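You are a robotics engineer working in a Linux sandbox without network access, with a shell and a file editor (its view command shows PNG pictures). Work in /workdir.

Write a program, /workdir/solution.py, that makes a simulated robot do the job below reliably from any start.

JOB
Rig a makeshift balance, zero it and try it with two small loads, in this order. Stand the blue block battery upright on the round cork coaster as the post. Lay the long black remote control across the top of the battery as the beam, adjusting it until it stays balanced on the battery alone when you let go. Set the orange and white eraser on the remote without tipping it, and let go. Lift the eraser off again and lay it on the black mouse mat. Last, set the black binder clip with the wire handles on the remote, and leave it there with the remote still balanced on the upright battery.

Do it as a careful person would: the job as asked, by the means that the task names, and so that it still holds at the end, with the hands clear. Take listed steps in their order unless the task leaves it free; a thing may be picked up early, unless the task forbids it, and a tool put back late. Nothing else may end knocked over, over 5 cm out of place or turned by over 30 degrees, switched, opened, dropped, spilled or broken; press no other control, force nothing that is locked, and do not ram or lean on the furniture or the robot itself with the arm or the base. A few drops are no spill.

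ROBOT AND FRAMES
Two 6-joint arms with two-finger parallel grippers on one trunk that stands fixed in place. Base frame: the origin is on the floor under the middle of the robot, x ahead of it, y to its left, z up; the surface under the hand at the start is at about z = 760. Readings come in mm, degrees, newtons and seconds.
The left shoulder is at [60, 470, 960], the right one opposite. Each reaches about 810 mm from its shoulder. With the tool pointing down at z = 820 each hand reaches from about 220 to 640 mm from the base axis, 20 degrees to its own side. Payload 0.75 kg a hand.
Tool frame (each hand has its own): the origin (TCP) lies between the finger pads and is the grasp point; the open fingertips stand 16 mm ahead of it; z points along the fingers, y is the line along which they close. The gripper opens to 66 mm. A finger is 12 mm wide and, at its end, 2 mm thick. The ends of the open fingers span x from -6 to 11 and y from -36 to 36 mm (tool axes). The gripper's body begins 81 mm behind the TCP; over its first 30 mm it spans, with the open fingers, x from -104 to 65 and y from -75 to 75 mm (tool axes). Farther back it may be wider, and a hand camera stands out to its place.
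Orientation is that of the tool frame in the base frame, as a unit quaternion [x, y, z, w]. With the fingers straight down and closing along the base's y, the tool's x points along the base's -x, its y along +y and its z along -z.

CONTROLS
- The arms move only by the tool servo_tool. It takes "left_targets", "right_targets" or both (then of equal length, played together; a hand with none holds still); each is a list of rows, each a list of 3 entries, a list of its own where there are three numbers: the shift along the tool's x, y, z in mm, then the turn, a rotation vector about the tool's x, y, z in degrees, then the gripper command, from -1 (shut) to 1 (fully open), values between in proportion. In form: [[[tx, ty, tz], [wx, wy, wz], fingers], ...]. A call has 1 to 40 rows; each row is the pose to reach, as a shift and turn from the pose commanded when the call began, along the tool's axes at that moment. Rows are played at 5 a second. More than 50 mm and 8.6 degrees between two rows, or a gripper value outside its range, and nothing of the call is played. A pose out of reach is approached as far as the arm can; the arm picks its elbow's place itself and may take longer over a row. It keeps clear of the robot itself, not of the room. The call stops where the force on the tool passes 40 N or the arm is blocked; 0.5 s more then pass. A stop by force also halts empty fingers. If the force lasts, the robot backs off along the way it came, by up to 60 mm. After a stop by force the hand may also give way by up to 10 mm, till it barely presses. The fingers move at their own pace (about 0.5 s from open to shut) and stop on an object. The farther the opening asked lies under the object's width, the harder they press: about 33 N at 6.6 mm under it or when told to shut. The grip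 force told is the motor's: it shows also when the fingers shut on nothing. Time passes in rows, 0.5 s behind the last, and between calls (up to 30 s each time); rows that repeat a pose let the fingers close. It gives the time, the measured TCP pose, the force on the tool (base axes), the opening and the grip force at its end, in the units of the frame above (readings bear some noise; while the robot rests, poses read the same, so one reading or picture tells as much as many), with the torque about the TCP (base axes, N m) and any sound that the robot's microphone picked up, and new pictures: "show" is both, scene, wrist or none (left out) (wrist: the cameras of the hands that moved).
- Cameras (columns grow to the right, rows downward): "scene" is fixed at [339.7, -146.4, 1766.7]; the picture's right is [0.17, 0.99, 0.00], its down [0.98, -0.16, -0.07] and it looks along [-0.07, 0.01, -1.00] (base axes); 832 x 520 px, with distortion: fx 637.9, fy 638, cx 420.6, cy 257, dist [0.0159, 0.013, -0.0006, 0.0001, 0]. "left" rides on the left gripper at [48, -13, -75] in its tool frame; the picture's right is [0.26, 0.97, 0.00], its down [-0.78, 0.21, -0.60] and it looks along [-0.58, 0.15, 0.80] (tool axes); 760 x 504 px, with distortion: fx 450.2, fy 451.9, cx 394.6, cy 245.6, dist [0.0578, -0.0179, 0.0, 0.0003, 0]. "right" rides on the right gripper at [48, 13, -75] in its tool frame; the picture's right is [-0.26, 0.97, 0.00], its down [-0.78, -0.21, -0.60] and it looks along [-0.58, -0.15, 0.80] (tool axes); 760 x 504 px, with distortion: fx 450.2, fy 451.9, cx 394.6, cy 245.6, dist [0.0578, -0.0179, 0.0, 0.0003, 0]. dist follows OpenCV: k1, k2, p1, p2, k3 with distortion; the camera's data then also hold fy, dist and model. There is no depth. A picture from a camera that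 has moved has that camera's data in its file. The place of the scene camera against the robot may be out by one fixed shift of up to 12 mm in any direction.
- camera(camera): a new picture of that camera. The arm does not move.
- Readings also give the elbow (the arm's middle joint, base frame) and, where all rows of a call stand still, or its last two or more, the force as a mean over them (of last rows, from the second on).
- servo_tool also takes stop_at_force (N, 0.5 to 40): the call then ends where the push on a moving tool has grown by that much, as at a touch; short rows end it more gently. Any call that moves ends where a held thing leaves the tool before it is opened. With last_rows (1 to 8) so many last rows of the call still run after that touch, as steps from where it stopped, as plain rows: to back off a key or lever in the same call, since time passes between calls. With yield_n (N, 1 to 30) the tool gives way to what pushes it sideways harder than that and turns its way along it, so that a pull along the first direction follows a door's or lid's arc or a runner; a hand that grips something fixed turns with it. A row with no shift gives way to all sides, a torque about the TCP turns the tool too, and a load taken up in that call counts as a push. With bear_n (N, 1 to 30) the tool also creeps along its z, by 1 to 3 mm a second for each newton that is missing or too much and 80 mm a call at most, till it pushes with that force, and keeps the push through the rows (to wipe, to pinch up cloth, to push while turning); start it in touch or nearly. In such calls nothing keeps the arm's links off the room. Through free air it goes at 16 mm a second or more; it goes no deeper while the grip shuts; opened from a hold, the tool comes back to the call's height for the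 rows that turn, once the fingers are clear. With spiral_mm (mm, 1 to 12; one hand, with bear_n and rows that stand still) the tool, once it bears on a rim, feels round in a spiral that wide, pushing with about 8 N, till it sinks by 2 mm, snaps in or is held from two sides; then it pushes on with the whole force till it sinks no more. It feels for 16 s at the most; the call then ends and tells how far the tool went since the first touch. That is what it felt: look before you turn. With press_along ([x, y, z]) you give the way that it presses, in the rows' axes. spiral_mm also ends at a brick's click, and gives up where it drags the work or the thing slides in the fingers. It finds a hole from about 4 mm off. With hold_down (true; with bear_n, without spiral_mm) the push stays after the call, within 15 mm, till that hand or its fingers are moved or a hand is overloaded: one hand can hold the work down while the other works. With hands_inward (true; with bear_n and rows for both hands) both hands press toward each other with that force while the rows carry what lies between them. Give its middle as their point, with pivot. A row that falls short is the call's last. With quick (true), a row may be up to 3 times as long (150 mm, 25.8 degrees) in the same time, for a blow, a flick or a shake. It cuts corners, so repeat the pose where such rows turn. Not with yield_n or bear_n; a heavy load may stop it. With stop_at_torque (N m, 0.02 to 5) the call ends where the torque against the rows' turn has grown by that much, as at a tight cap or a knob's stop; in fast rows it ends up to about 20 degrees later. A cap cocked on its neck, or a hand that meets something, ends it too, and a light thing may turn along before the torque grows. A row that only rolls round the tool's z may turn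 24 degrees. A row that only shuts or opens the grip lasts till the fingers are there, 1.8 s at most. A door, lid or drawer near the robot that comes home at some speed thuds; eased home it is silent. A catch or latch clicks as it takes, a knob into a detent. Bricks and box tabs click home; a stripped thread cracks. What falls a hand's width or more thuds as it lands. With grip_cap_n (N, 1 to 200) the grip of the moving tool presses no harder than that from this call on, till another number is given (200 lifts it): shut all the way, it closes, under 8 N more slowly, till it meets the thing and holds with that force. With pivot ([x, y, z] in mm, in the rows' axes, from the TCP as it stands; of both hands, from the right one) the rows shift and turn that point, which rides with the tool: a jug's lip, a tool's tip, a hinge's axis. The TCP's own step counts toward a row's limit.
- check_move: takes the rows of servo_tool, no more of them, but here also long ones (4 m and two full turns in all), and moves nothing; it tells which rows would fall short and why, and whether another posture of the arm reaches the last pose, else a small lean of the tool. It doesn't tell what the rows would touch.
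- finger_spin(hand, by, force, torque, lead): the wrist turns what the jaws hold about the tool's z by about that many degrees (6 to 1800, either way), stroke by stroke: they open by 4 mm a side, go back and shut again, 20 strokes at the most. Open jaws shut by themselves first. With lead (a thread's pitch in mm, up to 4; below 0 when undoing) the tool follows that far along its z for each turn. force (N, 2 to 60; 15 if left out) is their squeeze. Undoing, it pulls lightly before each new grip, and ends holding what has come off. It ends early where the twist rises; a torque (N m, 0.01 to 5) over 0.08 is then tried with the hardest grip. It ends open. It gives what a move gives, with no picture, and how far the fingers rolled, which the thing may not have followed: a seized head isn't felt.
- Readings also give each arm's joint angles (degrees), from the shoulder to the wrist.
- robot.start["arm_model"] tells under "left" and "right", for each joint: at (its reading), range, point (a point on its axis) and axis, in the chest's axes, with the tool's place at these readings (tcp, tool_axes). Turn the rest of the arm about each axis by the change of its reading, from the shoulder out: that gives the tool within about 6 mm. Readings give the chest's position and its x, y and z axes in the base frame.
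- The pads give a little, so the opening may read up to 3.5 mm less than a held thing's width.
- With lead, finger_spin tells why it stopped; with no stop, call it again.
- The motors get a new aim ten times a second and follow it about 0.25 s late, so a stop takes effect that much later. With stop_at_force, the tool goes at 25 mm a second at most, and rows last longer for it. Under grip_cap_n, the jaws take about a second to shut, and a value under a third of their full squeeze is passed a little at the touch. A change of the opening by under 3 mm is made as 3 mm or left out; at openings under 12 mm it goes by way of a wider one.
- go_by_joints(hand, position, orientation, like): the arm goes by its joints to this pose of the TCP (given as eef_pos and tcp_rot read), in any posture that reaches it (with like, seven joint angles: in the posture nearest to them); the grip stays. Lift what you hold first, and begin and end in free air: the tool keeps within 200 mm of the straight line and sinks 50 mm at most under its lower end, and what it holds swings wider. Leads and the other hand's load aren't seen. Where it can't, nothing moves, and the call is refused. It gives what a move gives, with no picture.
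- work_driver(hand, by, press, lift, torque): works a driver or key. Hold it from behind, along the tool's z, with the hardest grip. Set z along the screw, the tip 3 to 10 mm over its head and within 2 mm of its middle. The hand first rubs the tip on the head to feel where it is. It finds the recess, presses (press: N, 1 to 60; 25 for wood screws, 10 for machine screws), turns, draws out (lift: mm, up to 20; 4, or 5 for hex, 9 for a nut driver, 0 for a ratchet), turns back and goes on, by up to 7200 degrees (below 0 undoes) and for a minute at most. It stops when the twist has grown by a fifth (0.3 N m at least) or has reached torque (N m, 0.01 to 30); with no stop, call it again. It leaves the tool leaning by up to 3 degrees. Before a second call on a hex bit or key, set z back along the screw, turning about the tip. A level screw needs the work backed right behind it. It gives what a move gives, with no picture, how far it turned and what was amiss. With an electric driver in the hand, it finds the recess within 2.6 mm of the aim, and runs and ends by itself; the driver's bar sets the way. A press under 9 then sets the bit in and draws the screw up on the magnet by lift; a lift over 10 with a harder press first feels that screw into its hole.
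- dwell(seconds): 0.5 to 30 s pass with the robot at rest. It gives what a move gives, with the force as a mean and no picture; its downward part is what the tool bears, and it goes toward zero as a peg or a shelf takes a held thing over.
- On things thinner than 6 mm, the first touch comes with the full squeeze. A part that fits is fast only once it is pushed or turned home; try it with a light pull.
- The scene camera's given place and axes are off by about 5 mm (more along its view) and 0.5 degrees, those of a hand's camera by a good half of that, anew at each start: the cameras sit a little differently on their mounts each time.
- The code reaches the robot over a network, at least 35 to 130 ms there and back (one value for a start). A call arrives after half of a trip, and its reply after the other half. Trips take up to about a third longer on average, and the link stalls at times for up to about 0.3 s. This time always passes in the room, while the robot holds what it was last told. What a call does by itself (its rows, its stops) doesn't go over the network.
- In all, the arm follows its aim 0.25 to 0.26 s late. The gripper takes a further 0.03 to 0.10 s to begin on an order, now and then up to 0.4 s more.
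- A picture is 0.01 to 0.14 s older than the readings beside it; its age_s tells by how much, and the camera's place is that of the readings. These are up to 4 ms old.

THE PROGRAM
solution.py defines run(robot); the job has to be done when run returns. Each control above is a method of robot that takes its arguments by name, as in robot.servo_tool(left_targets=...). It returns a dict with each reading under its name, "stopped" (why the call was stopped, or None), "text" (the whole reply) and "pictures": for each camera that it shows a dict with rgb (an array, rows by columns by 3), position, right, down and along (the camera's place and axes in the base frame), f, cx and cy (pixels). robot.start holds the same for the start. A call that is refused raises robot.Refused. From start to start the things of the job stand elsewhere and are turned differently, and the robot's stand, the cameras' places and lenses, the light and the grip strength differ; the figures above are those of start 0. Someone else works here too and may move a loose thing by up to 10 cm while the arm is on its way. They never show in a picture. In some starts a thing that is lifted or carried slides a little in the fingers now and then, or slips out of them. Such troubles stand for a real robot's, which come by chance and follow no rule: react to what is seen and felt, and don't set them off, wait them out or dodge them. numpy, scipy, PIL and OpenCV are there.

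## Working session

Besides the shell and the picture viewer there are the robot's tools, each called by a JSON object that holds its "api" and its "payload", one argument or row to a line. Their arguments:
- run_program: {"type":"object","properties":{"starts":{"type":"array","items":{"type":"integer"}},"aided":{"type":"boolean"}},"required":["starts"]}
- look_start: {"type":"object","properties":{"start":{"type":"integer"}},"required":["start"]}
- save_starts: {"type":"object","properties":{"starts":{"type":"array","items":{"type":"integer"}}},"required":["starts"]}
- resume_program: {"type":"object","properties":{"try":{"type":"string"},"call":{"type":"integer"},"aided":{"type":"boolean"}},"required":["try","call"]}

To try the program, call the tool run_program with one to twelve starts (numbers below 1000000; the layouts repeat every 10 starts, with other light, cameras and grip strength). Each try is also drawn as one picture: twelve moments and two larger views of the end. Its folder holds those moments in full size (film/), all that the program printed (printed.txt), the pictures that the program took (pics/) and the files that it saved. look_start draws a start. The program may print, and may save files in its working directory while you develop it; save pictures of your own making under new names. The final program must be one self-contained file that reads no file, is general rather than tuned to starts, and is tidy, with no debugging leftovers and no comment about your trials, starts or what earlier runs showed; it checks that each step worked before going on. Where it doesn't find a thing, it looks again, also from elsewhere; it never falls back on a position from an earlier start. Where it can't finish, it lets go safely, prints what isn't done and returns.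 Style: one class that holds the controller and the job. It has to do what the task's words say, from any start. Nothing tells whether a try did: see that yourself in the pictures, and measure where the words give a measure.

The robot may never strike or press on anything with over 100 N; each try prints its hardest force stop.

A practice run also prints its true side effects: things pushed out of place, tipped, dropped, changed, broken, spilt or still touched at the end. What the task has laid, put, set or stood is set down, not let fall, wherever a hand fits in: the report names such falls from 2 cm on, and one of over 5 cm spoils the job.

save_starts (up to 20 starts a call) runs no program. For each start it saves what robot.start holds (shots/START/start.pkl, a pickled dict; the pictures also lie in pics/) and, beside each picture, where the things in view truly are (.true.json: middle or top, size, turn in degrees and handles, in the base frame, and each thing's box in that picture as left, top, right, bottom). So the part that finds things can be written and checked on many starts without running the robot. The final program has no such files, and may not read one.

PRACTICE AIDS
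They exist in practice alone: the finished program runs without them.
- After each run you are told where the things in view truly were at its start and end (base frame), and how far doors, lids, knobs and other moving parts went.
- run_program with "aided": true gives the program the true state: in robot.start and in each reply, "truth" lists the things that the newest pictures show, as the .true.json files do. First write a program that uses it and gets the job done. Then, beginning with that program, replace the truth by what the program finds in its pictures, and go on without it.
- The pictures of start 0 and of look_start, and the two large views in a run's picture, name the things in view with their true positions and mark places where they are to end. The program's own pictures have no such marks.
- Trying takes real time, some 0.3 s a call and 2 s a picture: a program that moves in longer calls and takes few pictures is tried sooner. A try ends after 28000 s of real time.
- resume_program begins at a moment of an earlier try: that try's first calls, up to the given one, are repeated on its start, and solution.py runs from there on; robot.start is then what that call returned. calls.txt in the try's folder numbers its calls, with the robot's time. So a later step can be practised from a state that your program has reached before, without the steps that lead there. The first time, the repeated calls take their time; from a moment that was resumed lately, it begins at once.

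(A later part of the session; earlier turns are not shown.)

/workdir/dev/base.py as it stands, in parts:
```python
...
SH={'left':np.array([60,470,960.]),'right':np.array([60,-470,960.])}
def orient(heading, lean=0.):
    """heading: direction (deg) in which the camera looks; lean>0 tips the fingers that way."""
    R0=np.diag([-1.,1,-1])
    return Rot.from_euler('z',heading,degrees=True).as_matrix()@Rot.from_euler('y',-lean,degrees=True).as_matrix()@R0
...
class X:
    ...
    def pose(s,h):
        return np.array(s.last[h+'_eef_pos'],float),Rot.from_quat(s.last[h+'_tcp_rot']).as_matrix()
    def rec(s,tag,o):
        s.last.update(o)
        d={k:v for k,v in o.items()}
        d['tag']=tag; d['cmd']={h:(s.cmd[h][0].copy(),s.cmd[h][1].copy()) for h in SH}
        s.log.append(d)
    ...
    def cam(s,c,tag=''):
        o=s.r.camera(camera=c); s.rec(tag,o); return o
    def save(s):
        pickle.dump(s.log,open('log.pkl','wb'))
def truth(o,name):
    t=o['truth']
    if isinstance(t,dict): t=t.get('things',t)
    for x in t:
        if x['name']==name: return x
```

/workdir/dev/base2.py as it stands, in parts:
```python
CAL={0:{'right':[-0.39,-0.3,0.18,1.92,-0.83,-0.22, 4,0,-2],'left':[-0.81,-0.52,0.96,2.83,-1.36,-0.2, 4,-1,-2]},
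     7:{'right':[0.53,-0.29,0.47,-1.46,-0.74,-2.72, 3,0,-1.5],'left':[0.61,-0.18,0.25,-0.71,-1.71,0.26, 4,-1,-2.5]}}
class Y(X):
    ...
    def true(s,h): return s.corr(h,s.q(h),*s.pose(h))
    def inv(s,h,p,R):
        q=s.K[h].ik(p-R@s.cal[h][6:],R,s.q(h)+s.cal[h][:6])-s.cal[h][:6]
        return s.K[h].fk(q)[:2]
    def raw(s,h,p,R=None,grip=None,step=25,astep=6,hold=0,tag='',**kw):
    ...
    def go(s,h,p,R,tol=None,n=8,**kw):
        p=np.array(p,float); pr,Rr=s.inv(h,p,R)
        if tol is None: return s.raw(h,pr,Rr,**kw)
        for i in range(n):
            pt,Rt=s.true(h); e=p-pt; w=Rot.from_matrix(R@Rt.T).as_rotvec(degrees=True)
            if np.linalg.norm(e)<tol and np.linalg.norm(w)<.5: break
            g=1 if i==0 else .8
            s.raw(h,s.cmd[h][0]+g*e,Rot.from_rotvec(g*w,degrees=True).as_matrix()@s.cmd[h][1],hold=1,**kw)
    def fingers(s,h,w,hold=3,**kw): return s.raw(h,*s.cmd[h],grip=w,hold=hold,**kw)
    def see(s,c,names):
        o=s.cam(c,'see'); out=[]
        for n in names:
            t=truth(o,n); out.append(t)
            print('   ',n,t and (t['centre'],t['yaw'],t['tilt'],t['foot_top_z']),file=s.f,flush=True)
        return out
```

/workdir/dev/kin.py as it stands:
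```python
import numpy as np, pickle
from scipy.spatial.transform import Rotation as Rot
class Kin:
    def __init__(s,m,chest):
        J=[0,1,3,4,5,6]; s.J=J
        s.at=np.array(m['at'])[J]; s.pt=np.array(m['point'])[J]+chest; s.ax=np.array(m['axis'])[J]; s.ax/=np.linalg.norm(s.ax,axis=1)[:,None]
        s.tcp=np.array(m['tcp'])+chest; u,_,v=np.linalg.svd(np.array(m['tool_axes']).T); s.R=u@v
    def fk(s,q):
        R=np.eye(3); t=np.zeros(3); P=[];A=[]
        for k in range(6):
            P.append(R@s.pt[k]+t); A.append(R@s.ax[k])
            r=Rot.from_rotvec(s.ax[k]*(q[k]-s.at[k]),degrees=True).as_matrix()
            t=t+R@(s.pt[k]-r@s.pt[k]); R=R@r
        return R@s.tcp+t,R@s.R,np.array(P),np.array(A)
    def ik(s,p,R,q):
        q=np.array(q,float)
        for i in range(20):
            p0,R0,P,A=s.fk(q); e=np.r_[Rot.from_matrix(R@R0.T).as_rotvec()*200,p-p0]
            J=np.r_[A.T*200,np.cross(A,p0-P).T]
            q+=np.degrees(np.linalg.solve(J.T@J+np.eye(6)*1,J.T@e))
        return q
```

```bash
cd /workdir; grep -v '^fing' runs/005_start0/trace.txt | cut -c1-220
```

```text
 left t 2.5 true [480.1 181.3 965.9] lag [-19.3 -18.5   5.7] F [21.3, -13.2, 4.7] gap 65.9 0.0 stopped in row 9 (left hand): the force on the tool passed its limit at 40 N (the readings are from after the stop); the comm
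 left t 4.3 true [507.2 172.3 854. ] lag [-25.  -31.8  24.4] F [-29.7, 11.8, 5.3] gap 65.9 0.1  
 left t 13.3 true [508.  172.4 851.2] lag [-24.2 -31.6  21.7] F [-10.7, 6.1, -1.4] gap 65.5 0.0  
 left t 15.2 true [474.  203.7 971.8] lag [-25.7 -26.3  11.7] F [20.0, -13.1, 3.0] gap 65.5 0.1  
 left t 17.0 true [512.6 200.2 869.1] lag [-27.1 -29.9  29.1] F [-17.1, 9.7, 0.3] gap 65.5 0.1  
 left t 26.0 true [514.4 199.6 869.5] lag [-25.3 -30.5  29.5] F [-12.5, 7.8, 1.3] gap 65.9 0.0  
 left t 28.1 true [376.9 226.5 973.1] lag [-22.8 -23.5  13.3] F [12.5, -8.0, 1.9] gap 65.9 0.2  
 left t 29.9 true [263.1 237.2 961.8] lag [-26.4 -23.   12.1] F [7.7, -7.8, 1.3] gap 65.9 0.0  
 right t 32.8 true [ 368.5 -162.7  902.8] lag [-1.4 -2.8  2.9] F [-10.6, -8.4, 1.1] gap 65.9 0.0  
 right t 34.1 true [ 407.7 -182.1  852. ] lag [-2.2 -2.1  2.1] F [-11.3, -8.0, 1.6] gap 65.9 0.1  
 right t 35.1 true [ 411.3 -179.6  844.6] lag [-1.  -1.7  1.6] F [-11.1, -8.2, 2.5] gap 65.9 0.0  
 right t 36.0 true [ 412.  -179.   844.5] lag [ 0.7 -0.8  1.1] F [-1.6, -2.0, 2.0] gap 65.9 0.1  
 right t 37.0 true [ 410.8 -179.8  842.9] lag [ 1.1 -0.8 -0.9] F [6.4, 5.0, 2.4] gap 65.9 0.0  
 right t 37.9 true [ 409.8 -180.4  842.6] lag [ 0.8 -1.3 -2.8] F [-4.6, -3.3, -1.3] gap 65.9 0.1  
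 right t 38.9 true [ 409.3 -180.2  842.6] lag [ 0.2 -1.4 -4.7] F [3.1, 1.4, -1.5] gap 65.9 0.0  
 right t 39.8 true [ 408.9 -179.9  842.7] lag [-0.8 -1.3 -6.5] F [2.7, 0.3, -2.8] gap 65.9 0.1  
 right t 40.7 true [ 409.1 -179.8  842.7] lag [-1.5 -1.1 -8.3] F [9.2, 5.6, -3.4] gap 65.9 0.1  
 right t 41.7 true [ 409.1 -179.8  842.8] lag [ -2.2  -1.  -10. ] F [0.4, -0.9, -5.5] gap 65.9 0.1  
    block battery ([410.0, -180.0, 787.0], -90.0, 0, [763.0, 811.0])
 right t 43.3 true [ 413.6 -180.5  827.3] lag [1.1 1.6 5.5] F [1.9, 1.4, 6.4] gap 40.1 0.0  
 right t 44.5 true [ 410.7 -182.5  814. ] lag [1.  1.5 4.7] F [2.1, 1.0, 6.0] gap 40.1 0.0  
 right t 45.4 true [ 409.2 -183.5  809.7] lag [-0.   0.6  2.2] F [-9.6, -6.6, 2.9] gap 40.1 0.0  
 right t 46.3 true [ 409.1 -183.5  810.1] lag [-0.8  0.   1. ] F [-12.4, -8.3, 2.3] gap 40.1 0.0  
 right t 47.3 true [ 410.  -182.7  811.4] lag [-0.7  0.3  0.9] F [-12.1, -9.0, 2.0] gap 40.1 0.1  
 right t 48.2 true [ 412.7 -182.3  806.2] lag [2.  0.8 3.3] F [-0.3, -0.2, 6.3] gap 40.1 0.1  
 right t 49.2 true [ 411.1 -182.3  803.9] lag [2.5 1.3 2.9] F [-2.5, -2.9, 4.9] gap 40.1 0.1  
 right t 50.1 true [ 410.5 -182.5  802.9] lag [2.8 1.4 2.1] F [-3.3, -2.9, 2.5] gap 40.1 0.0  
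 right t 51.0 true [ 409.5 -182.4  802.5] lag [2.2 1.8 1.1] F [1.7, 0.3, 1.5] gap 40.1 0.0  
 right t 52.0 true [ 408.7 -183.   802.3] lag [ 1.   1.4 -0.1] F [-3.3, -2.4, -0.3] gap 40.1 0.1  
 right t 52.9 true [ 408.5 -183.1  802.3] lag [-0.2  1.1 -1.2] F [-3.0, -1.9, -0.5] gap 40.1 0.1  
 right t 53.9 true [ 408.5 -183.4  802.3] lag [-1.4  0.5 -2.4] F [-4.7, -3.1, 0.0] gap 40.1 0.0  
 right t 54.8 true [ 409.1 -183.5  802.6] lag [-2.  -0.1 -3.2] F [-9.4, -6.0, -0.4] gap 40.1 0.2  
    block battery ([410.0, -180.0, 787.0], -90.0, 0, [763.0, 811.0])
 right t 58.4 true [ 410.  -182.9  803.1] lag [-1.1  0.5 -2.7] F [-4.2, -2.8, 0.3] gap 16.9 9.7  
    block battery ([409.0, -180.0, 788.0], -91.0, 1, [763.0, 812.0])
 right t 59.6 true [ 405.7 -185.5  818.3] lag [ -5.2  -2.4 -17.5] F [-0.8, -0.1, -10.2] gap 16.9 9.5  
    block battery ([404.0, -183.0, 803.0], -90.0, 1, [778.0, 827.0])
 right t 62.0 true [433.2 -64.5 836.2] lag [ 1.7 -2.1  1.4] F [-16.3, -16.8, 0.3] gap 16.9 10.1  
 right t 62.9 true [434.7 -62.2 822.1] lag [ 4.8 -1.9  3.7] F [-2.2, -2.9, 4.0] gap 16.9 10.1  
 right t 63.9 true [431.8 -60.8 820.5] lag [ 4.5 -0.5  4. ] F [2.2, 2.0, 3.7] gap 16.9 9.9  
 right t 64.8 true [430.  -62.7 817.2] lag [ 3.  -1.1  1.4] F [5.6, 5.8, 3.2] gap 16.9 10.1  
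 right t 65.7 true [429.7 -62.1 816.1] lag [ 1.5 -0.8 -1.8] F [7.2, 6.6, 3.1] gap 16.9 9.6  
 right t 66.7 true [430.9 -63.4 815.8] lag [ 1.3 -1.9 -5. ] F [-5.7, -6.3, -1.4] gap 16.9 9.5  
 right t 67.6 true [430.9 -63.5 815.8] lag [ 0.9 -2.9 -8.1] F [7.1, 6.7, -0.2] gap 16.9 10.0  
 right t 68.7 true [430.4 -63.4 815.8] lag [ -0.1  -3.7 -11.3] F [3.9, 3.4, -1.9] gap 16.9 9.6  
 right t 69.6 true [431.1 -63.1 816.6] lag [ -0.2  -4.3 -13.7] F [-5.8, -7.3, -4.6] gap 16.9 10.1  
    block battery ([427.0, -61.0, 801.0], -59.0, 1, [776.0, 825.0])
down right t 70.4 true [431.1 -63.  816.9] lag [ -0.2  -4.2 -11.5] F [3.9, 2.6, -2.7] gap 16.9 9.9  
down right t 71.1 true [431.2 -62.8 817. ] lag [-0.1 -4.  -9.4] F [0.3, -0.6, -1.8] gap 16.9 10.0  
down right t 71.9 true [431.5 -62.7 817.2] lag [ 0.2 -3.8 -7.2] F [-0.9, -2.1, -0.3] gap 16.9 9.8  
down right t 72.6 true [432.3 -61.8 817.4] lag [ 1.  -2.9 -5. ] F [-0.1, -1.2, -0.4] gap 16.9 9.8  
down right t 73.3 true [433.2 -60.9 817.2] lag [ 1.9 -2.  -3.2] F [2.0, 1.5, 1.9] gap 16.9 9.8  
down right t 74.1 true [433.6 -60.4 817.1] lag [ 2.3 -1.5 -1.3] F [1.8, 1.5, 2.7] gap 16.9 9.8  
down right t 74.8 true [433.9 -60.4 816.4] lag [ 2.6 -1.5  0. ] F [6.4, 6.2, 3.4] gap 16.9 9.6  
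down right t 75.6 true [434.2 -60.2 816.2] lag [ 2.9 -1.2  1.8] F [2.9, 2.0, 3.9] gap 16.9 9.9  
    block battery ([430.0, -58.0, 800.0], -59.0, 3, [776.0, 825.0])
 right t 77.6 true [434.  -60.3 815.2] lag [ 2.6 -1.3  0.8] F [9.2, 9.1, 1.6] gap 40.1 0.1  
 right t 79.3 true [430.  -62.2 849.7] lag [ -1.   -3.5 -24.7] F [0.2, 0.8, -8.3] gap 40.1 0.1  
    block battery ([435.0, -58.0, 793.0], -59.0, 0, [769.0, 817.0])
 right t 82.6 true [ 324.2 -172.4  853. ] lag [ 0.9 -1.7 -9. ] F [10.7, 11.1, -4.7] gap 65.9 0.1  
    block battery ([435.0, -58.0, 793.0], -59.0, 0, [769.0, 817.0])
```

View /workdir/runs/005_start0/film.png

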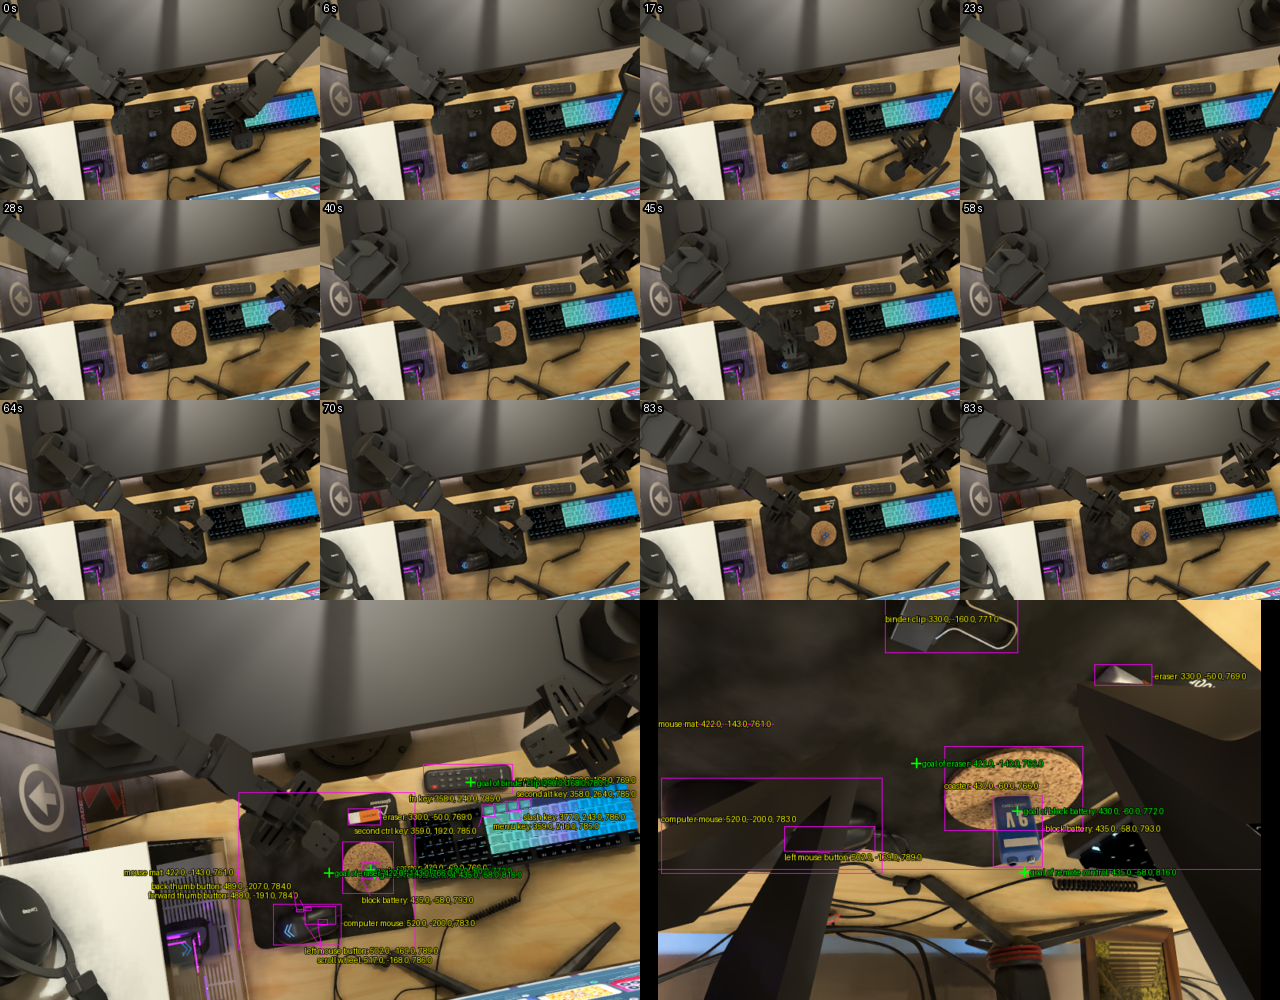

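```bash
cd /workdir; cat > dev/lag.py <<'EOF'
import sys; sys.path.insert(0,'/workdir/dev')
from kin import *
np.set_printoptions(suppress=True,linewidth=190,precision=2,floatmode='fixed',sign=' ')
def lag(run,h):
    L=pickle.load(open(run+'/log.pkl','rb')); K=Kin(L[0]['arm_model'][h],np.array(L[0]['chest position'])); out=[]; pq=None; pc=None
    for d in L:
        if h+'_eef_pos' not in d: continue
        q=np.array(d[h+'_joint angles'])[K.J]; q=K.ik(np.array(d[h+'_eef_pos']),Rot.from_quat(d[h+'_tcp_rot']).as_matrix(),q); qc=K.ik(*d['cmd'][h],q)
        if pq is not None and abs(qc-pc).max()>.01: out.append((d['tag'],d['clock'],q,q-pq,qc-q))
        pq=q;pc=qc
    return out
if __name__=='__main__':
    for t,c,q,dq,o in lag(sys.argv[1],sys.argv[2]): print('%5s %5.1f'%(t,c),q[[1,2,4]].round(0).astype(int),'dq',dq,'off',o)
EOF
python3 - <<'EOF'
import pickle
L=pickle.load(open('/workdir/runs/005_start0/log.pkl','rb'))
for d in L:
    if d.get('stopped'): print(d['tag'],d['stopped']); print(d['text'][:200]); print([k for k in d if not k.startswith(('left','right'))])
EOF
python3 dev/lag.py runs/005_start0 right
```

```text
 stopped in row 9 (left hand): the force on the tool passed its limit at 40 N (the readings are from after the stop); the commanded pose is now the measured one
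clock: 2.5
left_eef_pos: [482.9, 183.9, 963.1]
left_tcp_rot: [0.16, 0.978, 0.042, -0.125]
left_contact_force: [21.3, -13.2, 4.7]
left_ft_torque: [0.17, 0.41, -0.04]
left_finger_gap: 65.9
left_grip_for
['stopped', 'text', 'clock', 'chest position', 'chest axes', 'stops so far', 'stopped in row 9 (left hand)', 'truth', 'pictures', 'tag', 'cmd']
fing stopped in row 2 (left hand): the force on the tool passed its limit at 40 N (the readings are from after the stop); the commanded pose is now the measured one
clock: 9.7
left_eef_pos: [511.0, 175.2, 848.3]
left_tcp_rot: [0.177, 0.977, 0.036, -0.114]
left_contact_force: [2.4, -1.3, 0.5]
left_mean force: [-29.84, 12.36, 4.69]
left_ft_torque: [-0.37, -0.46, 0.
['stopped', 'text', 'clock', 'chest position', 'chest axes', 'stops so far', 'stopped in row 2 (left hand)', 'truth', 'pictures', 'tag', 'cmd']
       32.8 [  16  100   56] dq [ -5.33  24.51 -10.21   3.49 -22.23 -77.94] off [ 0.13  0.69 -0.44  0.04 -0.34 -0.28]
       34.1 [ 25  97  53] dq [ -6.58   8.70  -2.87   4.73  -2.57 -29.73] off [ 0.07  0.65 -0.66 -0.06 -0.08 -0.17]
       35.1 [ 26  97  52] dq [-0.01  1.44 -0.79  0.07 -0.64 -0.13] off [ 0.15  0.37 -0.28 -0.11 -0.26 -0.35]
       36.0 [ 26  97  52] dq [-0.01  0.05 -0.05  0.08 -0.20 -0.40] off [ 0.22  0.09  0.08 -0.22 -0.22 -0.10]
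       37.0 [ 26  97  52] dq [ 0.02 -0.05  0.46  0.04 -0.40 -0.05] off [ 0.28 -0.12 -0.02 -0.35  0.19  0.10]
       37.9 [ 27  97  52] dq [ 0.04  0.06 -0.09 -0.14  0.47  0.15] off [ 0.30 -0.40  0.06 -0.32  0.05  0.12]
       38.9 [ 26  97  52] dq [ 0.06 -0.04  0.08 -0.00 -0.04  0.06] off [ 0.27 -0.63  0.04 -0.33  0.05  0.15]
       39.8 [ 26  97  52] dq [ 0.06 -0.03  0.03 -0.01 -0.01  0.07] off [ 0.18 -0.84  0.01 -0.34  0.04  0.11]
       40.7 [ 26  97  52] dq [-0.01  0.03 -0.06 -0.00  0.03 -0.00] off [ 0.12 -1.08  0.04 -0.34  0.00  0.09]
       41.7 [ 26  97  52] dq [-0.00 -0.01 -0.00 -0.00  0.01  0.00] off [ 0.05 -1.31  0.06 -0.35 -0.04  0.07]
       43.3 [ 28  99  48] dq [-0.24  1.26  1.52  0.20 -4.50 -1.04] off [-0.09  0.43  0.51  0.13 -0.73 -0.23]
       44.5 [ 29  99  47] dq [-0.17  1.35  0.69  0.82 -1.20 -0.73] off [-0.03  0.59  0.00 -0.17  0.02  0.05]
       45.4 [ 30  99  47] dq [ 0.01  0.55 -0.01 -0.03  0.16  0.09] off [-0.01  0.44 -0.33 -0.24  0.37  0.06]
       46.3 [ 30  99  47] dq [-0.03  0.06 -0.22  0.06  0.41 -0.12] off [ 0.04  0.33 -0.41 -0.38  0.32  0.20]
       47.3 [ 30  99  47] dq [ 0.01  0.04 -0.37 -0.05  0.33  0.01] off [ 0.07  0.20 -0.18 -0.47  0.04  0.33]
       48.2 [ 30  99  46] dq [ 0.01  0.65  0.07 -0.29 -1.38  0.07] off [ 0.11  0.33  0.15 -0.15  0.01  0.20]
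       49.2 [ 31  99  46] dq [ 0.04  0.21  0.16  0.28 -0.11 -0.10] off [ 0.10  0.23  0.26 -0.13  0.09  0.13]
       50.1 [ 31  99  46] dq [-0.03  0.03  0.17  0.19 -0.17 -0.17] off [ 0.12  0.13  0.23 -0.23  0.32  0.20]
       51.0 [ 31  99  46] dq [ 0.10 -0.01  0.10 -0.05  0.00  0.21] off [ 0.04  0.04  0.13 -0.24  0.51  0.03]
       52.0 [ 31  99  46] dq [ 0.02  0.08 -0.14 -0.18  0.50  0.17] off [-0.04 -0.13  0.19 -0.10  0.21 -0.27]
       52.9 [ 31  99  46] dq [ 0.00 -0.03  0.05  0.01 -0.01 -0.17] off [-0.12 -0.26  0.18 -0.01  0.01 -0.35]
       53.9 [ 31  99  46] dq [-0.09 -0.01  0.03  0.17  0.02 -0.28] off [-0.12 -0.38  0.15 -0.10 -0.21 -0.18]
       54.8 [ 31  99  46] dq [-0.05  0.02 -0.12 -0.02  0.10  0.05] off [-0.08 -0.53  0.24 -0.12 -0.51 -0.12]
       59.6 [ 29  98  50] dq [ 0.08 -1.74 -0.58 -0.75  3.85  0.94] off [-0.09 -2.25  0.02 -0.17 -0.09  0.04]
       62.0 [ 47  62  71] dq [  8.05  17.63 -36.64  -0.41  20.48 -19.80] off [ 0.29  0.27 -0.24 -0.02  0.06 -0.36]
       62.9 [ 48  61  69] dq [ 0.09  1.65 -0.32  0.00 -1.40 -1.02] off [ 0.49  0.11  0.55  0.05 -0.38  0.01]
       63.9 [ 48  61  69] dq [ 0.34  0.05  0.22 -0.07 -0.08  0.18] off [ 0.31 -0.08  0.98  0.22 -0.64  0.07]
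       64.8 [ 48  62  69] dq [-0.04  0.07  0.52  0.10 -0.07 -0.12] off [ 0.23 -0.34  0.96  0.27 -0.85  0.28]
       65.7 [ 48  62  69] dq [-0.04  0.02  0.24  0.33 -0.42  0.21] off [ 0.18 -0.61  0.81  0.00 -0.67  0.26]
       66.7 [ 48  62  69] dq [-0.09  0.02 -0.02 -0.28  0.04  0.11] off [ 0.23 -0.90  0.73  0.08 -0.61  0.16]
       67.6 [ 48  62  69] dq [-0.01 -0.02  0.03  0.00 -0.01 -0.01] off [ 0.25 -1.16  0.62  0.10 -0.53  0.09]
       68.7 [ 48  62  69] dq [ 0.04 -0.06  0.13  0.00 -0.08  0.03] off [ 0.24 -1.37  0.37  0.12 -0.38 -0.01]
       69.6 [ 48  62  69] dq [-0.04 -0.00 -0.18  0.03  0.07 -0.03] off [ 0.27 -1.58  0.31  0.11 -0.31 -0.07]
 down  70.4 [ 48  62  69] dq [ 0.01 -0.00 -0.04 -0.00  0.04  0.01] off [ 0.26 -1.42  0.45  0.12 -0.60 -0.13]
 down  71.1 [ 48  62  69] dq [ 0.01  0.04 -0.10 -0.00  0.06  0.02] off [ 0.25 -1.30  0.65  0.14 -0.91 -0.19]
 down  71.9 [ 48  62  69] dq [ 0.02 -0.05  0.05 -0.07 -0.15  0.04] off [ 0.23 -1.09  0.69  0.23 -1.01 -0.26]
 down  72.6 [ 48  62  68] dq [-0.00 -0.12  0.19  0.06 -0.55 -0.01] off [ 0.24 -0.80  0.58  0.19 -0.72 -0.30]
 down  73.3 [ 48  62  68] dq [ 0.02  0.11 -0.16 -0.04 -0.20  0.02] off [ 0.22 -0.75  0.83  0.24 -0.77 -0.36]
 down  74.1 [ 48  62  68] dq [ 0.04  0.04 -0.07 -0.08 -0.12  0.01] off [ 0.18 -0.62  0.99  0.34 -0.89 -0.41]
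 down  74.8 [ 48  62  68] dq [-0.05 -0.06  0.28  0.10 -0.43 -0.07] off [ 0.23 -0.38  0.78  0.26 -0.71 -0.37]
 down  75.6 [ 48  62  67] dq [-0.01  0.02 -0.00  0.04 -0.14  0.07] off [ 0.24 -0.24  0.86  0.24 -0.82 -0.48]
       79.3 [ 47  59  75] dq [ 0.03 -1.80 -3.49 -0.18  7.46  0.73] off [ 0.19 -2.79  0.41 -0.02 -0.07  0.09]
       82.6 [  11  122   27] dq [  4.28 -35.72  63.33 -12.77 -47.16  86.30] off [ 0.40 -1.50  0.31 -0.62 -0.01  0.77]
```

```bash
cd /workdir; cat > dev/e5.py <<'EOF'
def run(robot):
    x=Y(robot,{'left':np.zeros(9),'right':np.zeros(9)})
    def jm(h,q,tag,hold=3):
        o=x.raw(h,*x.K[h].fk(q)[:2],tag=tag,hold=hold,step=50,astep=8)
        if o['stopped']: x.cmd[h]=x.pose(h)
    def ident(h,p,R):
        x.go(h,p,R,hold=3); q0=x.K[h].ik(*x.cmd[h],x.q(h))
        amp=np.array([.15,.5,.3,.2,.3,.2])
        for k in list(range(1,4))+list(range(2,-9,-1))+list(range(-7,3)):
            jm(h,q0+amp*k,'id')
        for t in (1,2,4,8):
            x.rec('dw',robot.dwell(seconds=t))
    try:
        x.go('left',[300,180,900],orient(-80,20)); ident('left',[300,180,860],orient(-90,28))
        ident('right',[360,-120,870],orient(80,15))
        ident('right',[450,-40,880],orient(60,20))
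        x.go('right',[300,-160,950],orient(45,10))
        x.go('left',[400,20,930],orient(-55,30)); ident('left',[450,-30,880],orient(-55,32))
    finally:
        x.save()
EOF
cat dev/base.py dev/kin.py dev/base2.py dev/e5.py > solution.py
```

```text
(no output)
```

{"api": "run_program", "payload": {
  "starts": [0,7,13]
}}

```text
start 0: the program ran to its end; ended at 215 s after 119 calls; force stops 0; side effects: none; picture: runs/006_start0/film.png
truly, at the start (base frame, mm): block battery middle [410.0, -180.0, 787.0], turned -90.0 degrees; coaster middle [430.0, -60.0, 766.0], turned -90.0 degrees; remote control middle [290.0, 168.0, 769.0], turned 175.0 degrees; eraser middle [330.0, -50.0, 769.0], turned -90.0 degrees; mouse mat middle [422.0, -143.0, 761.0], turned -91.0 degrees; binder clip middle [330.0, -160.0, 771.0], turned 0.0 degrees; number pad enter key middle [370.0, 47.0, 786.0], slid to -0.0 (shut 0.0, open 4.0); number pad dot key middle [360.0, 66.0, 785.0], slid to -0.0 (shut 0.0, open 4.0); number pad three key middle [379.0, 66.0, 786.0], slid to -0.0 (shut 0.0, open 4.0); number pad two key middle [379.0, 85.0, 786.0], slid to -0.0 (shut 0.0, open 4.0); number pad zero key middle [360.0, 95.0, 785.0], slid to -0.0 (shut 0.0, open 4.0); number pad six key middle [398.0, 67.0, 787.0], slid to -0.0 (shut 0.0, open 4.0); number pad plus key middle [408.0, 48.0, 788.0], slid to -0.0 (shut 0.0, open 4.0); number pad five key middle [398.0, 86.0, 787.0], slid to -0.0 (shut 0.0, open 4.0); number pad one key middle [379.0, 104.0, 786.0], slid to -0.0 (shut 0.0, open 4.0); number pad nine key middle [417.0, 67.0, 788.0], slid to -0.0 (shut 0.0, open 4.0)
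truly, at the end (base frame, mm): block battery middle [410.0, -180.0, 787.0], turned -90.0 degrees; coaster middle [430.0, -60.0, 766.0], turned -90.0 degrees; remote control middle [290.0, 168.0, 769.0], turned 175.0 degrees; eraser middle [330.0, -50.0, 769.0], turned -90.0 degrees; mouse mat middle [422.0, -143.0, 761.0], turned -91.0 degrees; binder clip middle [330.0, -160.0, 771.0], turned 0.0 degrees; lock key middle [460.0, 48.0, 791.0], slid to -0.0 (shut 0.0, open 4.0); number pad minus key middle [436.0, 48.0, 790.0], slid to -0.0 (shut 0.0, open 4.0); number pad plus key middle [408.0, 48.0, 788.0], slid to -0.0 (shut 0.0, open 4.0); volume up key middle [460.0, 67.0, 791.0], slid to -0.0 (shut 0.0, open 4.0); number pad star key middle [436.0, 67.0, 790.0], slid to -0.0 (shut 0.0, open 4.0); number pad nine key middle [417.0, 67.0, 788.0], slid to -0.0 (shut 0.0, open 4.0); number pad six key middle [398.0, 67.0, 787.0], slid to -0.0 (shut 0.0, open 4.0); number pad enter key middle [370.0, 47.0, 786.0], slid to -0.0 (shut 0.0, open 4.0); volume down key middle [460.0, 86.0, 791.0], slid to -0.0 (shut 0.0, open 4.0); number pad slash key middle [436.0, 86.0, 790.0], slid to -0.0 (shut 0.0, open 4.0)
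truly, parts that move: number pad enter key slides from 0 (shut) to 4 (open) mm: -0 at the start, -0 to -0 on the way, -0 at the end; number pad dot key slides from 0 (shut) to 4 (open) mm: -0 at the start, -0 to -0 on the way, -0 at the end; number pad three key slides from 0 (shut) to 4 (open) mm: -0 at the start, -0 to -0 on the way, -0 at the end; number pad two key slides from 0 (shut) to 4 (open) mm: -0 at the start, -0 to -0 on the way, -0 at the end; number pad zero key slides from 0 (shut) to 4 (open) mm: -0 at the start, -0 to -0 on the way, -0 at the end; number pad six key slides from 0 (shut) to 4 (open) mm: -0 at the start, -0 to -0 on the way, -0 at the end; number pad plus key slides from 0 (shut) to 4 (open) mm: -0 at the start, -0 to -0 on the way, -0 at the end; number pad five key slides from 0 (shut) to 4 (open) mm: -0 at the start, -0 to -0 on the way, -0 at the end

start 7: the program ran to its end; ended at 223 s after 119 calls; force stops 0; side effects: none; picture: runs/006_start7/film.png
truly, at the start (base frame, mm): block battery middle [460.0, -130.0, 787.0], turned -90.0 degrees; coaster middle [480.0, -10.0, 766.0], turned -90.0 degrees; remote control middle [330.0, 177.0, 769.0], turned 5.0 degrees; eraser middle [380.0, 0.0, 769.0], turned -90.0 degrees; mouse mat middle [471.0, -93.0, 761.0], turned -91.0 degrees; binder clip middle [380.0, -110.0, 771.0], turned 0.0 degrees; number pad dot key middle [410.0, 116.0, 785.0], slid to -0.0 (shut 0.0, open 4.0); number pad zero key middle [410.0, 145.0, 785.0], slid to -0.0 (shut 0.0, open 4.0); number pad enter key middle [420.0, 97.0, 786.0], slid to -0.0 (shut 0.0, open 4.0); number pad three key middle [429.0, 116.0, 786.0], slid to -0.0 (shut 0.0, open 4.0); number pad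 two key middle [429.0, 135.0, 786.0], slid to -0.0 (shut 0.0, open 4.0); right key middle [409.0, 178.0, 785.0], slid to -0.0 (shut 0.0, open 4.0); number pad one key middle [429.0, 154.0, 786.0], slid to -0.0 (shut 0.0, open 4.0); down key middle [409.0, 197.0, 785.0], slid to -0.0 (shut 0.0, open 4.0); number pad six key middle [448.0, 116.0, 787.0], slid to -0.0 (shut 0.0, open 4.0); number pad five key middle [448.0, 135.0, 787.0], slid to -0.0 (shut 0.0, open 4.0)
truly, at the end (base frame, mm): block battery middle [460.0, -130.0, 787.0], turned -90.0 degrees; coaster middle [480.0, -10.0, 766.0], turned -90.0 degrees; remote control middle [330.0, 177.0, 769.0], turned 5.0 degrees; eraser middle [380.0, 0.0, 769.0], turned -90.0 degrees; mouse mat middle [471.0, -93.0, 761.0], turned -91.0 degrees; binder clip middle [380.0, -110.0, 771.0], turned 0.0 degrees; number pad plus key middle [458.0, 97.0, 788.0], slid to -0.0 (shut 0.0, open 4.0); number pad enter key middle [420.0, 97.0, 786.0], slid to -0.0 (shut 0.0, open 4.0); number pad minus key middle [486.0, 98.0, 790.0], slid to -0.0 (shut 0.0, open 4.0); left mouse button middle [552.0, -119.0, 789.0], slid to -0.0 (shut 0.0, open 1.0); lock key middle [510.0, 98.0, 791.0], slid to -0.0 (shut 0.0, open 4.0); number pad six key middle [448.0, 116.0, 787.0], slid to -0.0 (shut 0.0, open 4.0); number pad three key middle [429.0, 116.0, 786.0], slid to -0.0 (shut 0.0, open 4.0); scroll wheel middle [567.0, -118.0, 786.0], turned to -0.0 degrees (shut 0.0, open 360.0); number pad nine key middle [467.0, 117.0, 788.0], slid to -0.0 (shut 0.0, open 4.0); number pad dot key middle [410.0, 116.0, 785.0], slid to -0.0 (shut 0.0, open 4.0)
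truly, parts that move: number pad dot key slides from 0 (shut) to 4 (open) mm: -0 at the start, -0 to -0 on the way, -0 at the end; number pad zero key slides from 0 (shut) to 4 (open) mm: -0 at the start, -0 to -0 on the way, -0 at the end; number pad enter key slides from 0 (shut) to 4 (open) mm: -0 at the start, -0 to -0 on the way, -0 at the end; number pad three key slides from 0 (shut) to 4 (open) mm: -0 at the start, -0 to -0 on the way, -0 at the end; number pad two key slides from 0 (shut) to 4 (open) mm: -0 at the start, -0 to -0 on the way, -0 at the end; right key slides from 0 (shut) to 4 (open) mm: -0 at the start, -0 to -0 on the way, -0 at the end; number pad one key slides from 0 (shut) to 4 (open) mm: -0 at the start, -0 to -0 on the way, -0 at the end; down key slides from 0 (shut) to 4 (open) mm: -0 at the start, -0 to -0 on the way, -0 at the end

start 13: the program ran to its end; ended at 225 s after 119 calls; force stops 0; side effects: none; picture: runs/006_start13/film.png
truly, at the start (base frame, mm): block battery middle [410.0, -180.0, 787.0], turned -90.0 degrees; coaster middle [430.0, -60.0, 766.0], turned -90.0 degrees; remote control middle [283.0, 124.0, 769.0], turned 13.0 degrees; eraser middle [330.0, -50.0, 769.0], turned -90.0 degrees; mouse mat middle [421.0, -143.0, 761.0], turned -91.0 degrees; binder clip middle [330.0, -160.0, 771.0], turned 0.0 degrees; number pad enter key middle [370.0, 47.0, 786.0], slid to -0.0 (shut 0.0, open 4.0); number pad dot key middle [360.0, 66.0, 785.0], slid to -0.0 (shut 0.0, open 4.0); number pad three key middle [379.0, 66.0, 786.0], slid to -0.0 (shut 0.0, open 4.0); number pad plus key middle [408.0, 47.0, 788.0], slid to -0.0 (shut 0.0, open 4.0); number pad six key middle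 [398.0, 66.0, 787.0], slid to -0.0 (shut 0.0, open 4.0); number pad two key middle [379.0, 85.0, 786.0], slid to -0.0 (shut 0.0, open 4.0); number pad zero key middle [360.0, 95.0, 785.0], slid to -0.0 (shut 0.0, open 4.0); number pad five key middle [398.0, 85.0, 787.0], slid to -0.0 (shut 0.0, open 4.0); number pad nine key middle [417.0, 67.0, 788.0], slid to -0.0 (shut 0.0, open 4.0); number pad one key middle [379.0, 104.0, 786.0], slid to -0.0 (shut 0.0, open 4.0)
truly, at the end (base frame, mm): block battery middle [410.0, -180.0, 787.0], turned -90.0 degrees; coaster middle [430.0, -60.0, 766.0], turned -90.0 degrees; remote control middle [283.0, 124.0, 769.0], turned 13.0 degrees; eraser middle [330.0, -50.0, 769.0], turned -90.0 degrees; mouse mat middle [421.0, -143.0, 761.0], turned -91.0 degrees; binder clip middle [330.0, -160.0, 771.0], turned 0.0 degrees; lock key middle [460.0, 48.0, 791.0], slid to -0.0 (shut 0.0, open 4.0); number pad minus key middle [436.0, 48.0, 790.0], slid to -0.0 (shut 0.0, open 4.0); number pad plus key middle [408.0, 47.0, 788.0], slid to -0.0 (shut 0.0, open 4.0); volume up key middle [460.0, 67.0, 791.0], slid to -0.0 (shut 0.0, open 4.0); number pad star key middle [436.0, 67.0, 790.0], slid to -0.0 (shut 0.0, open 4.0); number pad nine key middle [417.0, 67.0, 788.0], slid to -0.0 (shut 0.0, open 4.0); number pad six key middle [398.0, 66.0, 787.0], slid to -0.0 (shut 0.0, open 4.0); number pad enter key middle [370.0, 47.0, 786.0], slid to -0.0 (shut 0.0, open 4.0); volume down key middle [460.0, 86.0, 791.0], slid to -0.0 (shut 0.0, open 4.0); number pad slash key middle [436.0, 86.0, 790.0], slid to -0.0 (shut 0.0, open 4.0)
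truly, parts that move: number pad enter key slides from 0 (shut) to 4 (open) mm: -0 at the start, -0 to -0 on the way, -0 at the end; number pad dot key slides from 0 (shut) to 4 (open) mm: -0 at the start, -0 to -0 on the way, -0 at the end; number pad three key slides from 0 (shut) to 4 (open) mm: -0 at the start, -0 to -0 on the way, -0 at the end; number pad plus key slides from 0 (shut) to 4 (open) mm: -0 at the start, -0 to -0 on the way, -0 at the end; number pad six key slides from 0 (shut) to 4 (open) mm: -0 at the start, -0 to -0 on the way, -0 at the end; number pad two key slides from 0 (shut) to 4 (open) mm: -0 at the start, -0 to -0 on the way, -0 at the end; number pad zero key slides from 0 (shut) to 4 (open) mm: -0 at the start, -0 to -0 on the way, -0 at the end; number pad five key slides from 0 (shut) to 4 (open) mm: -0 at the start, -0 to -0 on the way, -0 at the end
```

```bash
cd /workdir; python3 -c "import matplotlib; print(matplotlib.__version__)"; python3 - <<'EOF'
import sys; sys.path.insert(0,'/workdir/dev')
from lag import *
import cv2
W,H=260,170
img=np.full((H*4,W*6,3),255,np.uint8)
amp=np.array([.15,.5,.3,.2,.3,.2])
for run,col in (('runs/006_start0',(0,0,255)),('runs/006_start7',(0,160,0)),('runs/006_start13',(255,0,0))):
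    Lf=[r for r in lag(run,'left') if r[0]=='id']; Rt=[r for r in lag(run,'right') if r[0]=='id']
    segs=[Lf[:24],Rt[:24],Rt[24:],Lf[24:]]
    for i,s in enumerate(segs):
        o=np.array([r[4] for r in s]); dq=np.array([r[3] for r in s])
        hi=[np.median(o[:,j][dq[:,j]>.5*amp[j]]) for j in range(6)]; lo=[np.median(o[:,j][dq[:,j]<-.5*amp[j]]) for j in range(6)]
        print(run[-7:],i,s[0][2].round(0).astype(int),'hi',np.array(hi),'lo',np.array(lo))
        for j in range(6):
            sc=H/2/[.6,3.2,1.5,1,1.2,1][j]
            pts=np.c_[j*W+8+np.arange(len(o))*10.5,i*H+H/2-o[:,j]*sc]
            cv2.line(img,(j*W,i*H+H//2),(j*W+W-5,i*H+H//2),(180,180,180)); cv2.rectangle(img,(j*W,i*H),(j*W+W,i*H+H),0)
            cv2.polylines(img,[(pts*16).astype(np.int32)],False,col,1,cv2.LINE_AA,4)
cv2.imwrite('pics/a.png',img)
L=pickle.load(open('runs/006_start0/log.pkl','rb'))
for k,d in enumerate(L):
    if d['tag']=='dw' or (k+1<len(L) and L[k+1]['tag']=='dw'):
        h='left' if k<35 or k>90 else 'right'
        if k>55: print(d['tag'],d['clock'],d[h+'_eef_pos'],d[h+'_joint angles'],d[h+'_contact_force'])
EOF
```

```text
_start0 0 [ 39   7 128  42  33 -84] hi [ 0.09  1.08  0.21 -0.48 -0.31  0.15] lo [ 0.00 -0.70 -0.11 -0.36 -0.37  0.34]
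_start0 1 [ 46  21 101  12  47 -41] hi [ 0.12  0.44  0.47 -0.10 -0.02  0.02] lo [-0.24 -1.95  0.10  0.07 -0.23 -0.12]
_start0 2 [ 46  37  71   6  53 -16] hi [ 0.11  0.24  0.58  0.13 -0.34 -0.15] lo [-0.06 -2.33  0.26  0.05 -0.61 -0.04]
_start0 3 [52 41 67  3 40 -5] hi [ 0.06  0.75 -0.17 -0.19 -0.06 -0.15] lo [-0.11 -1.58 -0.33 -0.11 -0.18  0.07]
_start7 0 [ 39   7 128  42  34 -84] hi [ 0.08  1.03  0.35 -0.25  0.06  0.07] lo [ 0.02 -1.03 -0.35  0.01 -0.38  0.61]
_start7 1 [ 46  20 101  12  47 -41] hi [ 0.00  0.56  0.38 -0.13 -0.31  0.02] lo [-0.09 -1.44 -0.12 -0.03 -0.33  0.04]
_start7 2 [ 46  37  71   6  53 -17] hi [ 0.08  0.26  0.47 -0.14 -0.31 -0.00] lo [-0.04 -2.08  0.26  0.01 -0.73  0.12]
_start7 3 [51 42 67  3 40 -6] hi [ 0.08  0.52  0.11 -0.18 -0.00 -0.01] lo [-0.01 -2.16 -0.06  0.08 -0.50  0.27]
start13 0 [ 39   7 128  42  34 -84] hi [ 0.07  1.11 -0.03 -0.87 -0.02  0.62] lo [-0.02 -0.84 -0.59 -0.72 -0.18  0.94]
start13 1 [ 46  21 101  12  47 -41] hi [ 0.06  0.37  0.32  0.08  0.11 -0.06] lo [ 0.03 -1.70  0.02  0.11 -0.46  0.16]
start13 2 [ 46  38  71   6  53 -16] hi [ 0.01  0.06  0.96  0.02 -0.39 -0.12] lo [-0.06 -2.10  0.67  0.22 -0.51 -0.00]
start13 3 [52 41 67  4 40 -6] hi [ 0.13  1.07 -0.23 -0.36  0.13  0.16] lo [-0.06 -1.57 -0.60 -0.32  0.19  0.41]
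dw 92.0 [354.8, -121.3, 863.7] [46.0, 21.2, 0.0, 101.1, 11.9, 47.2, -41.0] [-0.3, -0.8, 2.0]
dw 94.6 [354.5, -121.7, 863.4] [46.0, 21.3, 0.0, 101.2, 11.9, 47.2, -41.0] [-1.9, -2.4, 2.3]
dw 99.1 [353.7, -121.9, 862.3] [46.0, 21.3, 0.0, 101.2, 11.9, 47.2, -41.0] [-1.4, -1.8, 2.7]
dw 107.7 [353.1, -122.3, 861.4] [46.1, 21.4, 0.0, 101.3, 11.9, 47.3, -41.0] [-2.0, -2.1, 1.9]
id 142.1 [445.0, -41.2, 870.5] [46.4, 38.2, 0.0, 71.0, 6.1, 53.2, -16.1] [-7.4, -7.5, 1.3]
dw 143.7 [444.9, -41.2, 870.2] [46.4, 38.2, 0.0, 71.0, 6.1, 53.3, -16.1] [-6.5, -7.8, 1.9]
dw 146.2 [444.5, -40.9, 869.7] [46.4, 38.3, 0.0, 71.0, 6.1, 53.3, -16.1] [-6.0, -6.4, 2.1]
dw 150.7 [444.3, -41.1, 868.9] [46.5, 38.4, 0.0, 71.0, 6.1, 53.3, -16.0] [-4.7, -5.3, 3.0]
dw 159.3 [443.7, -41.0, 867.3] [46.5, 38.5, 0.0, 71.0, 6.1, 53.4, -16.0] [-3.7, -3.7, 1.5]
id 198.0 [445.4, -29.5, 874.0] [51.7, 42.0, 0.0, 67.0, 3.3, 40.3, -5.0] [2.0, -1.0, 3.4]
dw 199.6 [445.3, -29.1, 873.3] [51.7, 42.0, 0.0, 67.0, 3.3, 40.3, -5.0] [0.3, -0.5, 3.6]
dw 202.1 [444.6, -29.0, 872.6] [51.7, 42.1, 0.0, 67.1, 3.3, 40.4, -5.0] [-0.6, 2.0, 3.6]
dw 206.6 [444.0, -28.6, 870.9] [51.7, 42.1, 0.0, 67.2, 3.3, 40.4, -5.0] [-2.4, 2.9, 3.3]
dw 215.2 [443.3, -28.5, 869.1] [51.7, 42.3, 0.0, 67.3, 3.3, 40.5, -5.0] [-3.0, 3.0, 1.8]Traceback (most recent call last):
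  File "<string>", line 1, in <module>
    import matplotlib; print(matplotlib.__version__)
    ^^^^^^^^^^^^^^^^^
ModuleNotFoundError: No module named 'matplotlib'
```

View /workdir/pics/a.png

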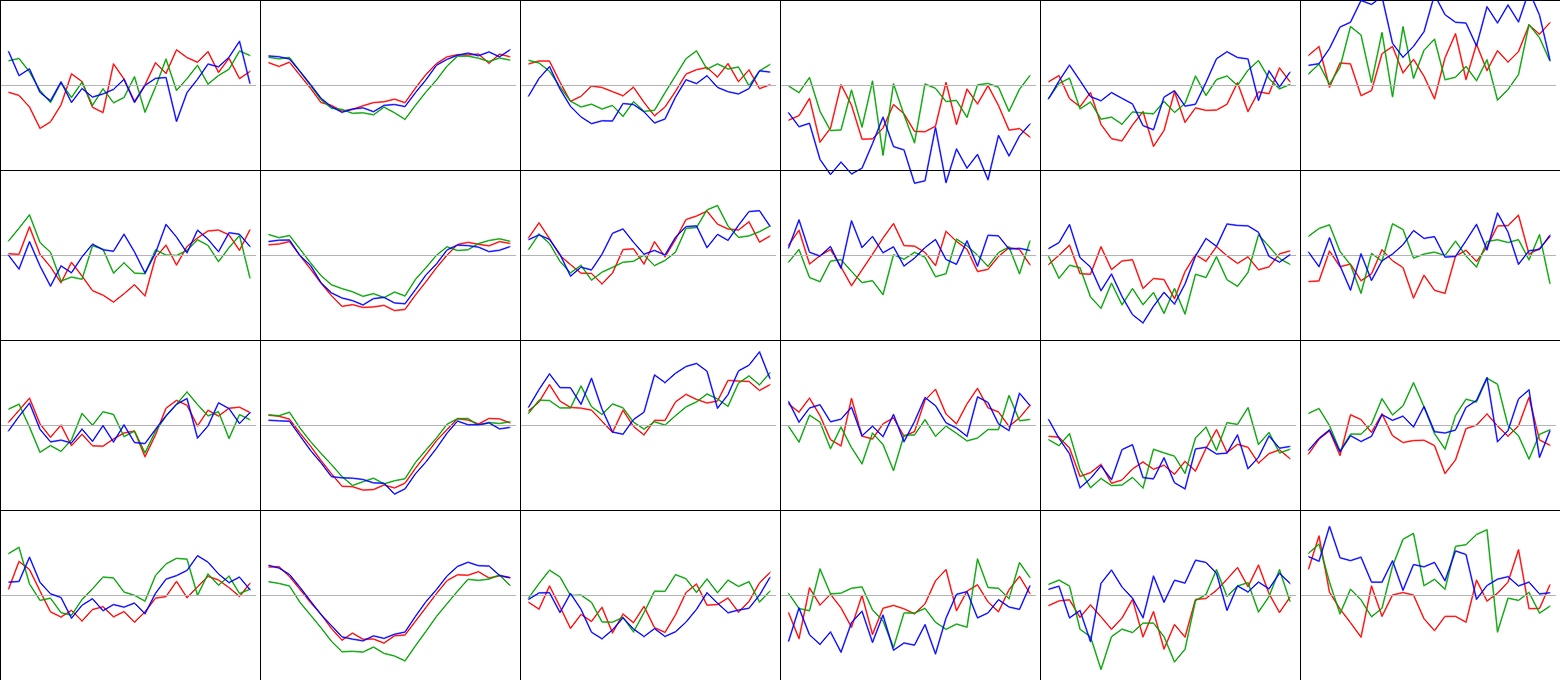

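```bash
cd /workdir; cat > dev/base3.py <<'EOF'
class Z(Y):
    def __init__(s,robot,cal):
        Y.__init__(s,robot,cal); s.hi={h:.3 for h in SH}; s.lo={h:-1.7 for h in SH}
    def qm(s,h): return s.K[h].ik(*s.pose(h),s.q(h))
    def jraw(s,h,q,**kw):
        o=s.raw(h,*s.K[h].fk(q)[:2],**kw)
        if o['stopped']: s.cmd[h]=s.pose(h)
    def step(s,h,p,R,**kw):
        K=s.K[h]; qm=s.qm(h); qc=K.ik(*s.cmd[h],qm); qd=K.ik(*s.inv(h,np.array(p,float),R),qm); e=qd-qm
        off=np.clip(qc-qm,-1,1); off[abs(e)>3]*=.3
        if e[1]>.06: off[1]=s.hi[h]
        elif e[1]<-.06: off[1]=s.lo[h]
        else: off[1]=np.clip((qc-qm)[1],s.lo[h]+.3,s.hi[h]-.3)
        s.jraw(h,qd+off,**dict(dict(hold=2),**kw))
        q1=s.qm(h); o=(qd+off-q1)[1]
        if e[1]>.06: s.hi[h]=o
        elif e[1]<-.06: s.lo[h]=o
    def fine(s,h,p,R,tol=1.,n=8,**kw):
        for i in range(n):
            pt,Rt=s.true(h); w=Rot.from_matrix(R@Rt.T).magnitude()*57.3
            if np.linalg.norm(p-pt)<tol and w<.6: break
            s.step(h,p,R,**kw)
        print('   fine',i,(s.true(h)[0]-p).round(1),file=s.f,flush=True)
EOF
cat > dev/e6.py <<'EOF'
def run(robot):
    x=Z(robot,CAL[0])
    T={n:truth(robot.start,n) for n in ['block battery','coaster','remote control','eraser','binder clip']}
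    c,b,r=[np.array(T[n]['centre']) for n in('coaster','block battery','remote control')]
    up=np.array([0,0,1.])
    try:
        x.go('left',[290,230,930],orient(-80,20))
        R=orient(90,10)
        x.go('right',[b[0]-40,b[1]+20,900],orient(70,10))
        g=np.array([b[0],b[1],790.])-R[:,2]*16
        x.step('right',g+up*35,R,grip=40); x.fine('right',g+up*8,R); x.fine('right',g,R)
        x.fingers('right',0,grip_cap_n=12,hold=6,show='wrist'); x.see('right',['block battery'])
        x.step('right',g+up*20,R)
        R=orient(125,10)
        g=np.array([c[0],c[1],796.])-R[:,2]*16
        x.step('right',g+up*20,R,step=15); x.fine('right',g+up*6,R); t,=x.see('right',['block battery'])
        g=x.true('right')[0]+np.array([c[0],c[1],793])-t['centre']
        x.fine('right',g+up*2,R); x.step('right',g-up*1,R)
        x.see('right',['block battery'])
        x.fingers('right',40); x.step('right',g+up*60,R,step=10)
        x.go('right',[c[0]-120,c[1]-120,865],orient(45,20),grip=66);x.see('right',['block battery'])
        R=orient(T['remote control']['yaw']+90,30)
        g=np.array([r[0],r[1],766.5])-R[:,2]*16
        x.step('left',g+up*60,R,show='wrist'); x.fine('left',g+up*25,R,grip=60); x.see('left',['remote control']); x.fine('left',g+up*5,R); x.fine('left',g,R); x.see('left',['remote control'])
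        x.fingers('left',0,grip_cap_n=15,hold=6); x.see('left',['remote control'])
        x.step('left',g+up*20,R); x.see('left',['remote control'])
        x.step('left',g+up*85,R)
        R=orient(-55,30)
        g=np.array([c[0],c[1],766.5+57])-R[:,2]*16
        x.step('left',g+up*25,R,step=15); x.fine('left',g+up*10,R); x.see('left',['remote control']); t,bb=x.see('right',['remote control','block battery'])
        g=x.true('left')[0]+np.array(bb['centre'])+up*(24+8.6)-t['centre']
        x.fine('left',g+up*3,R,tol=.8); x.see('right',['remote control','block battery']); x.cam('scene')
    finally:
        x.save()
EOF
cat dev/base.py dev/kin.py dev/base2.py dev/base3.py dev/e6.py > solution.py
```

```text
(no output)
```

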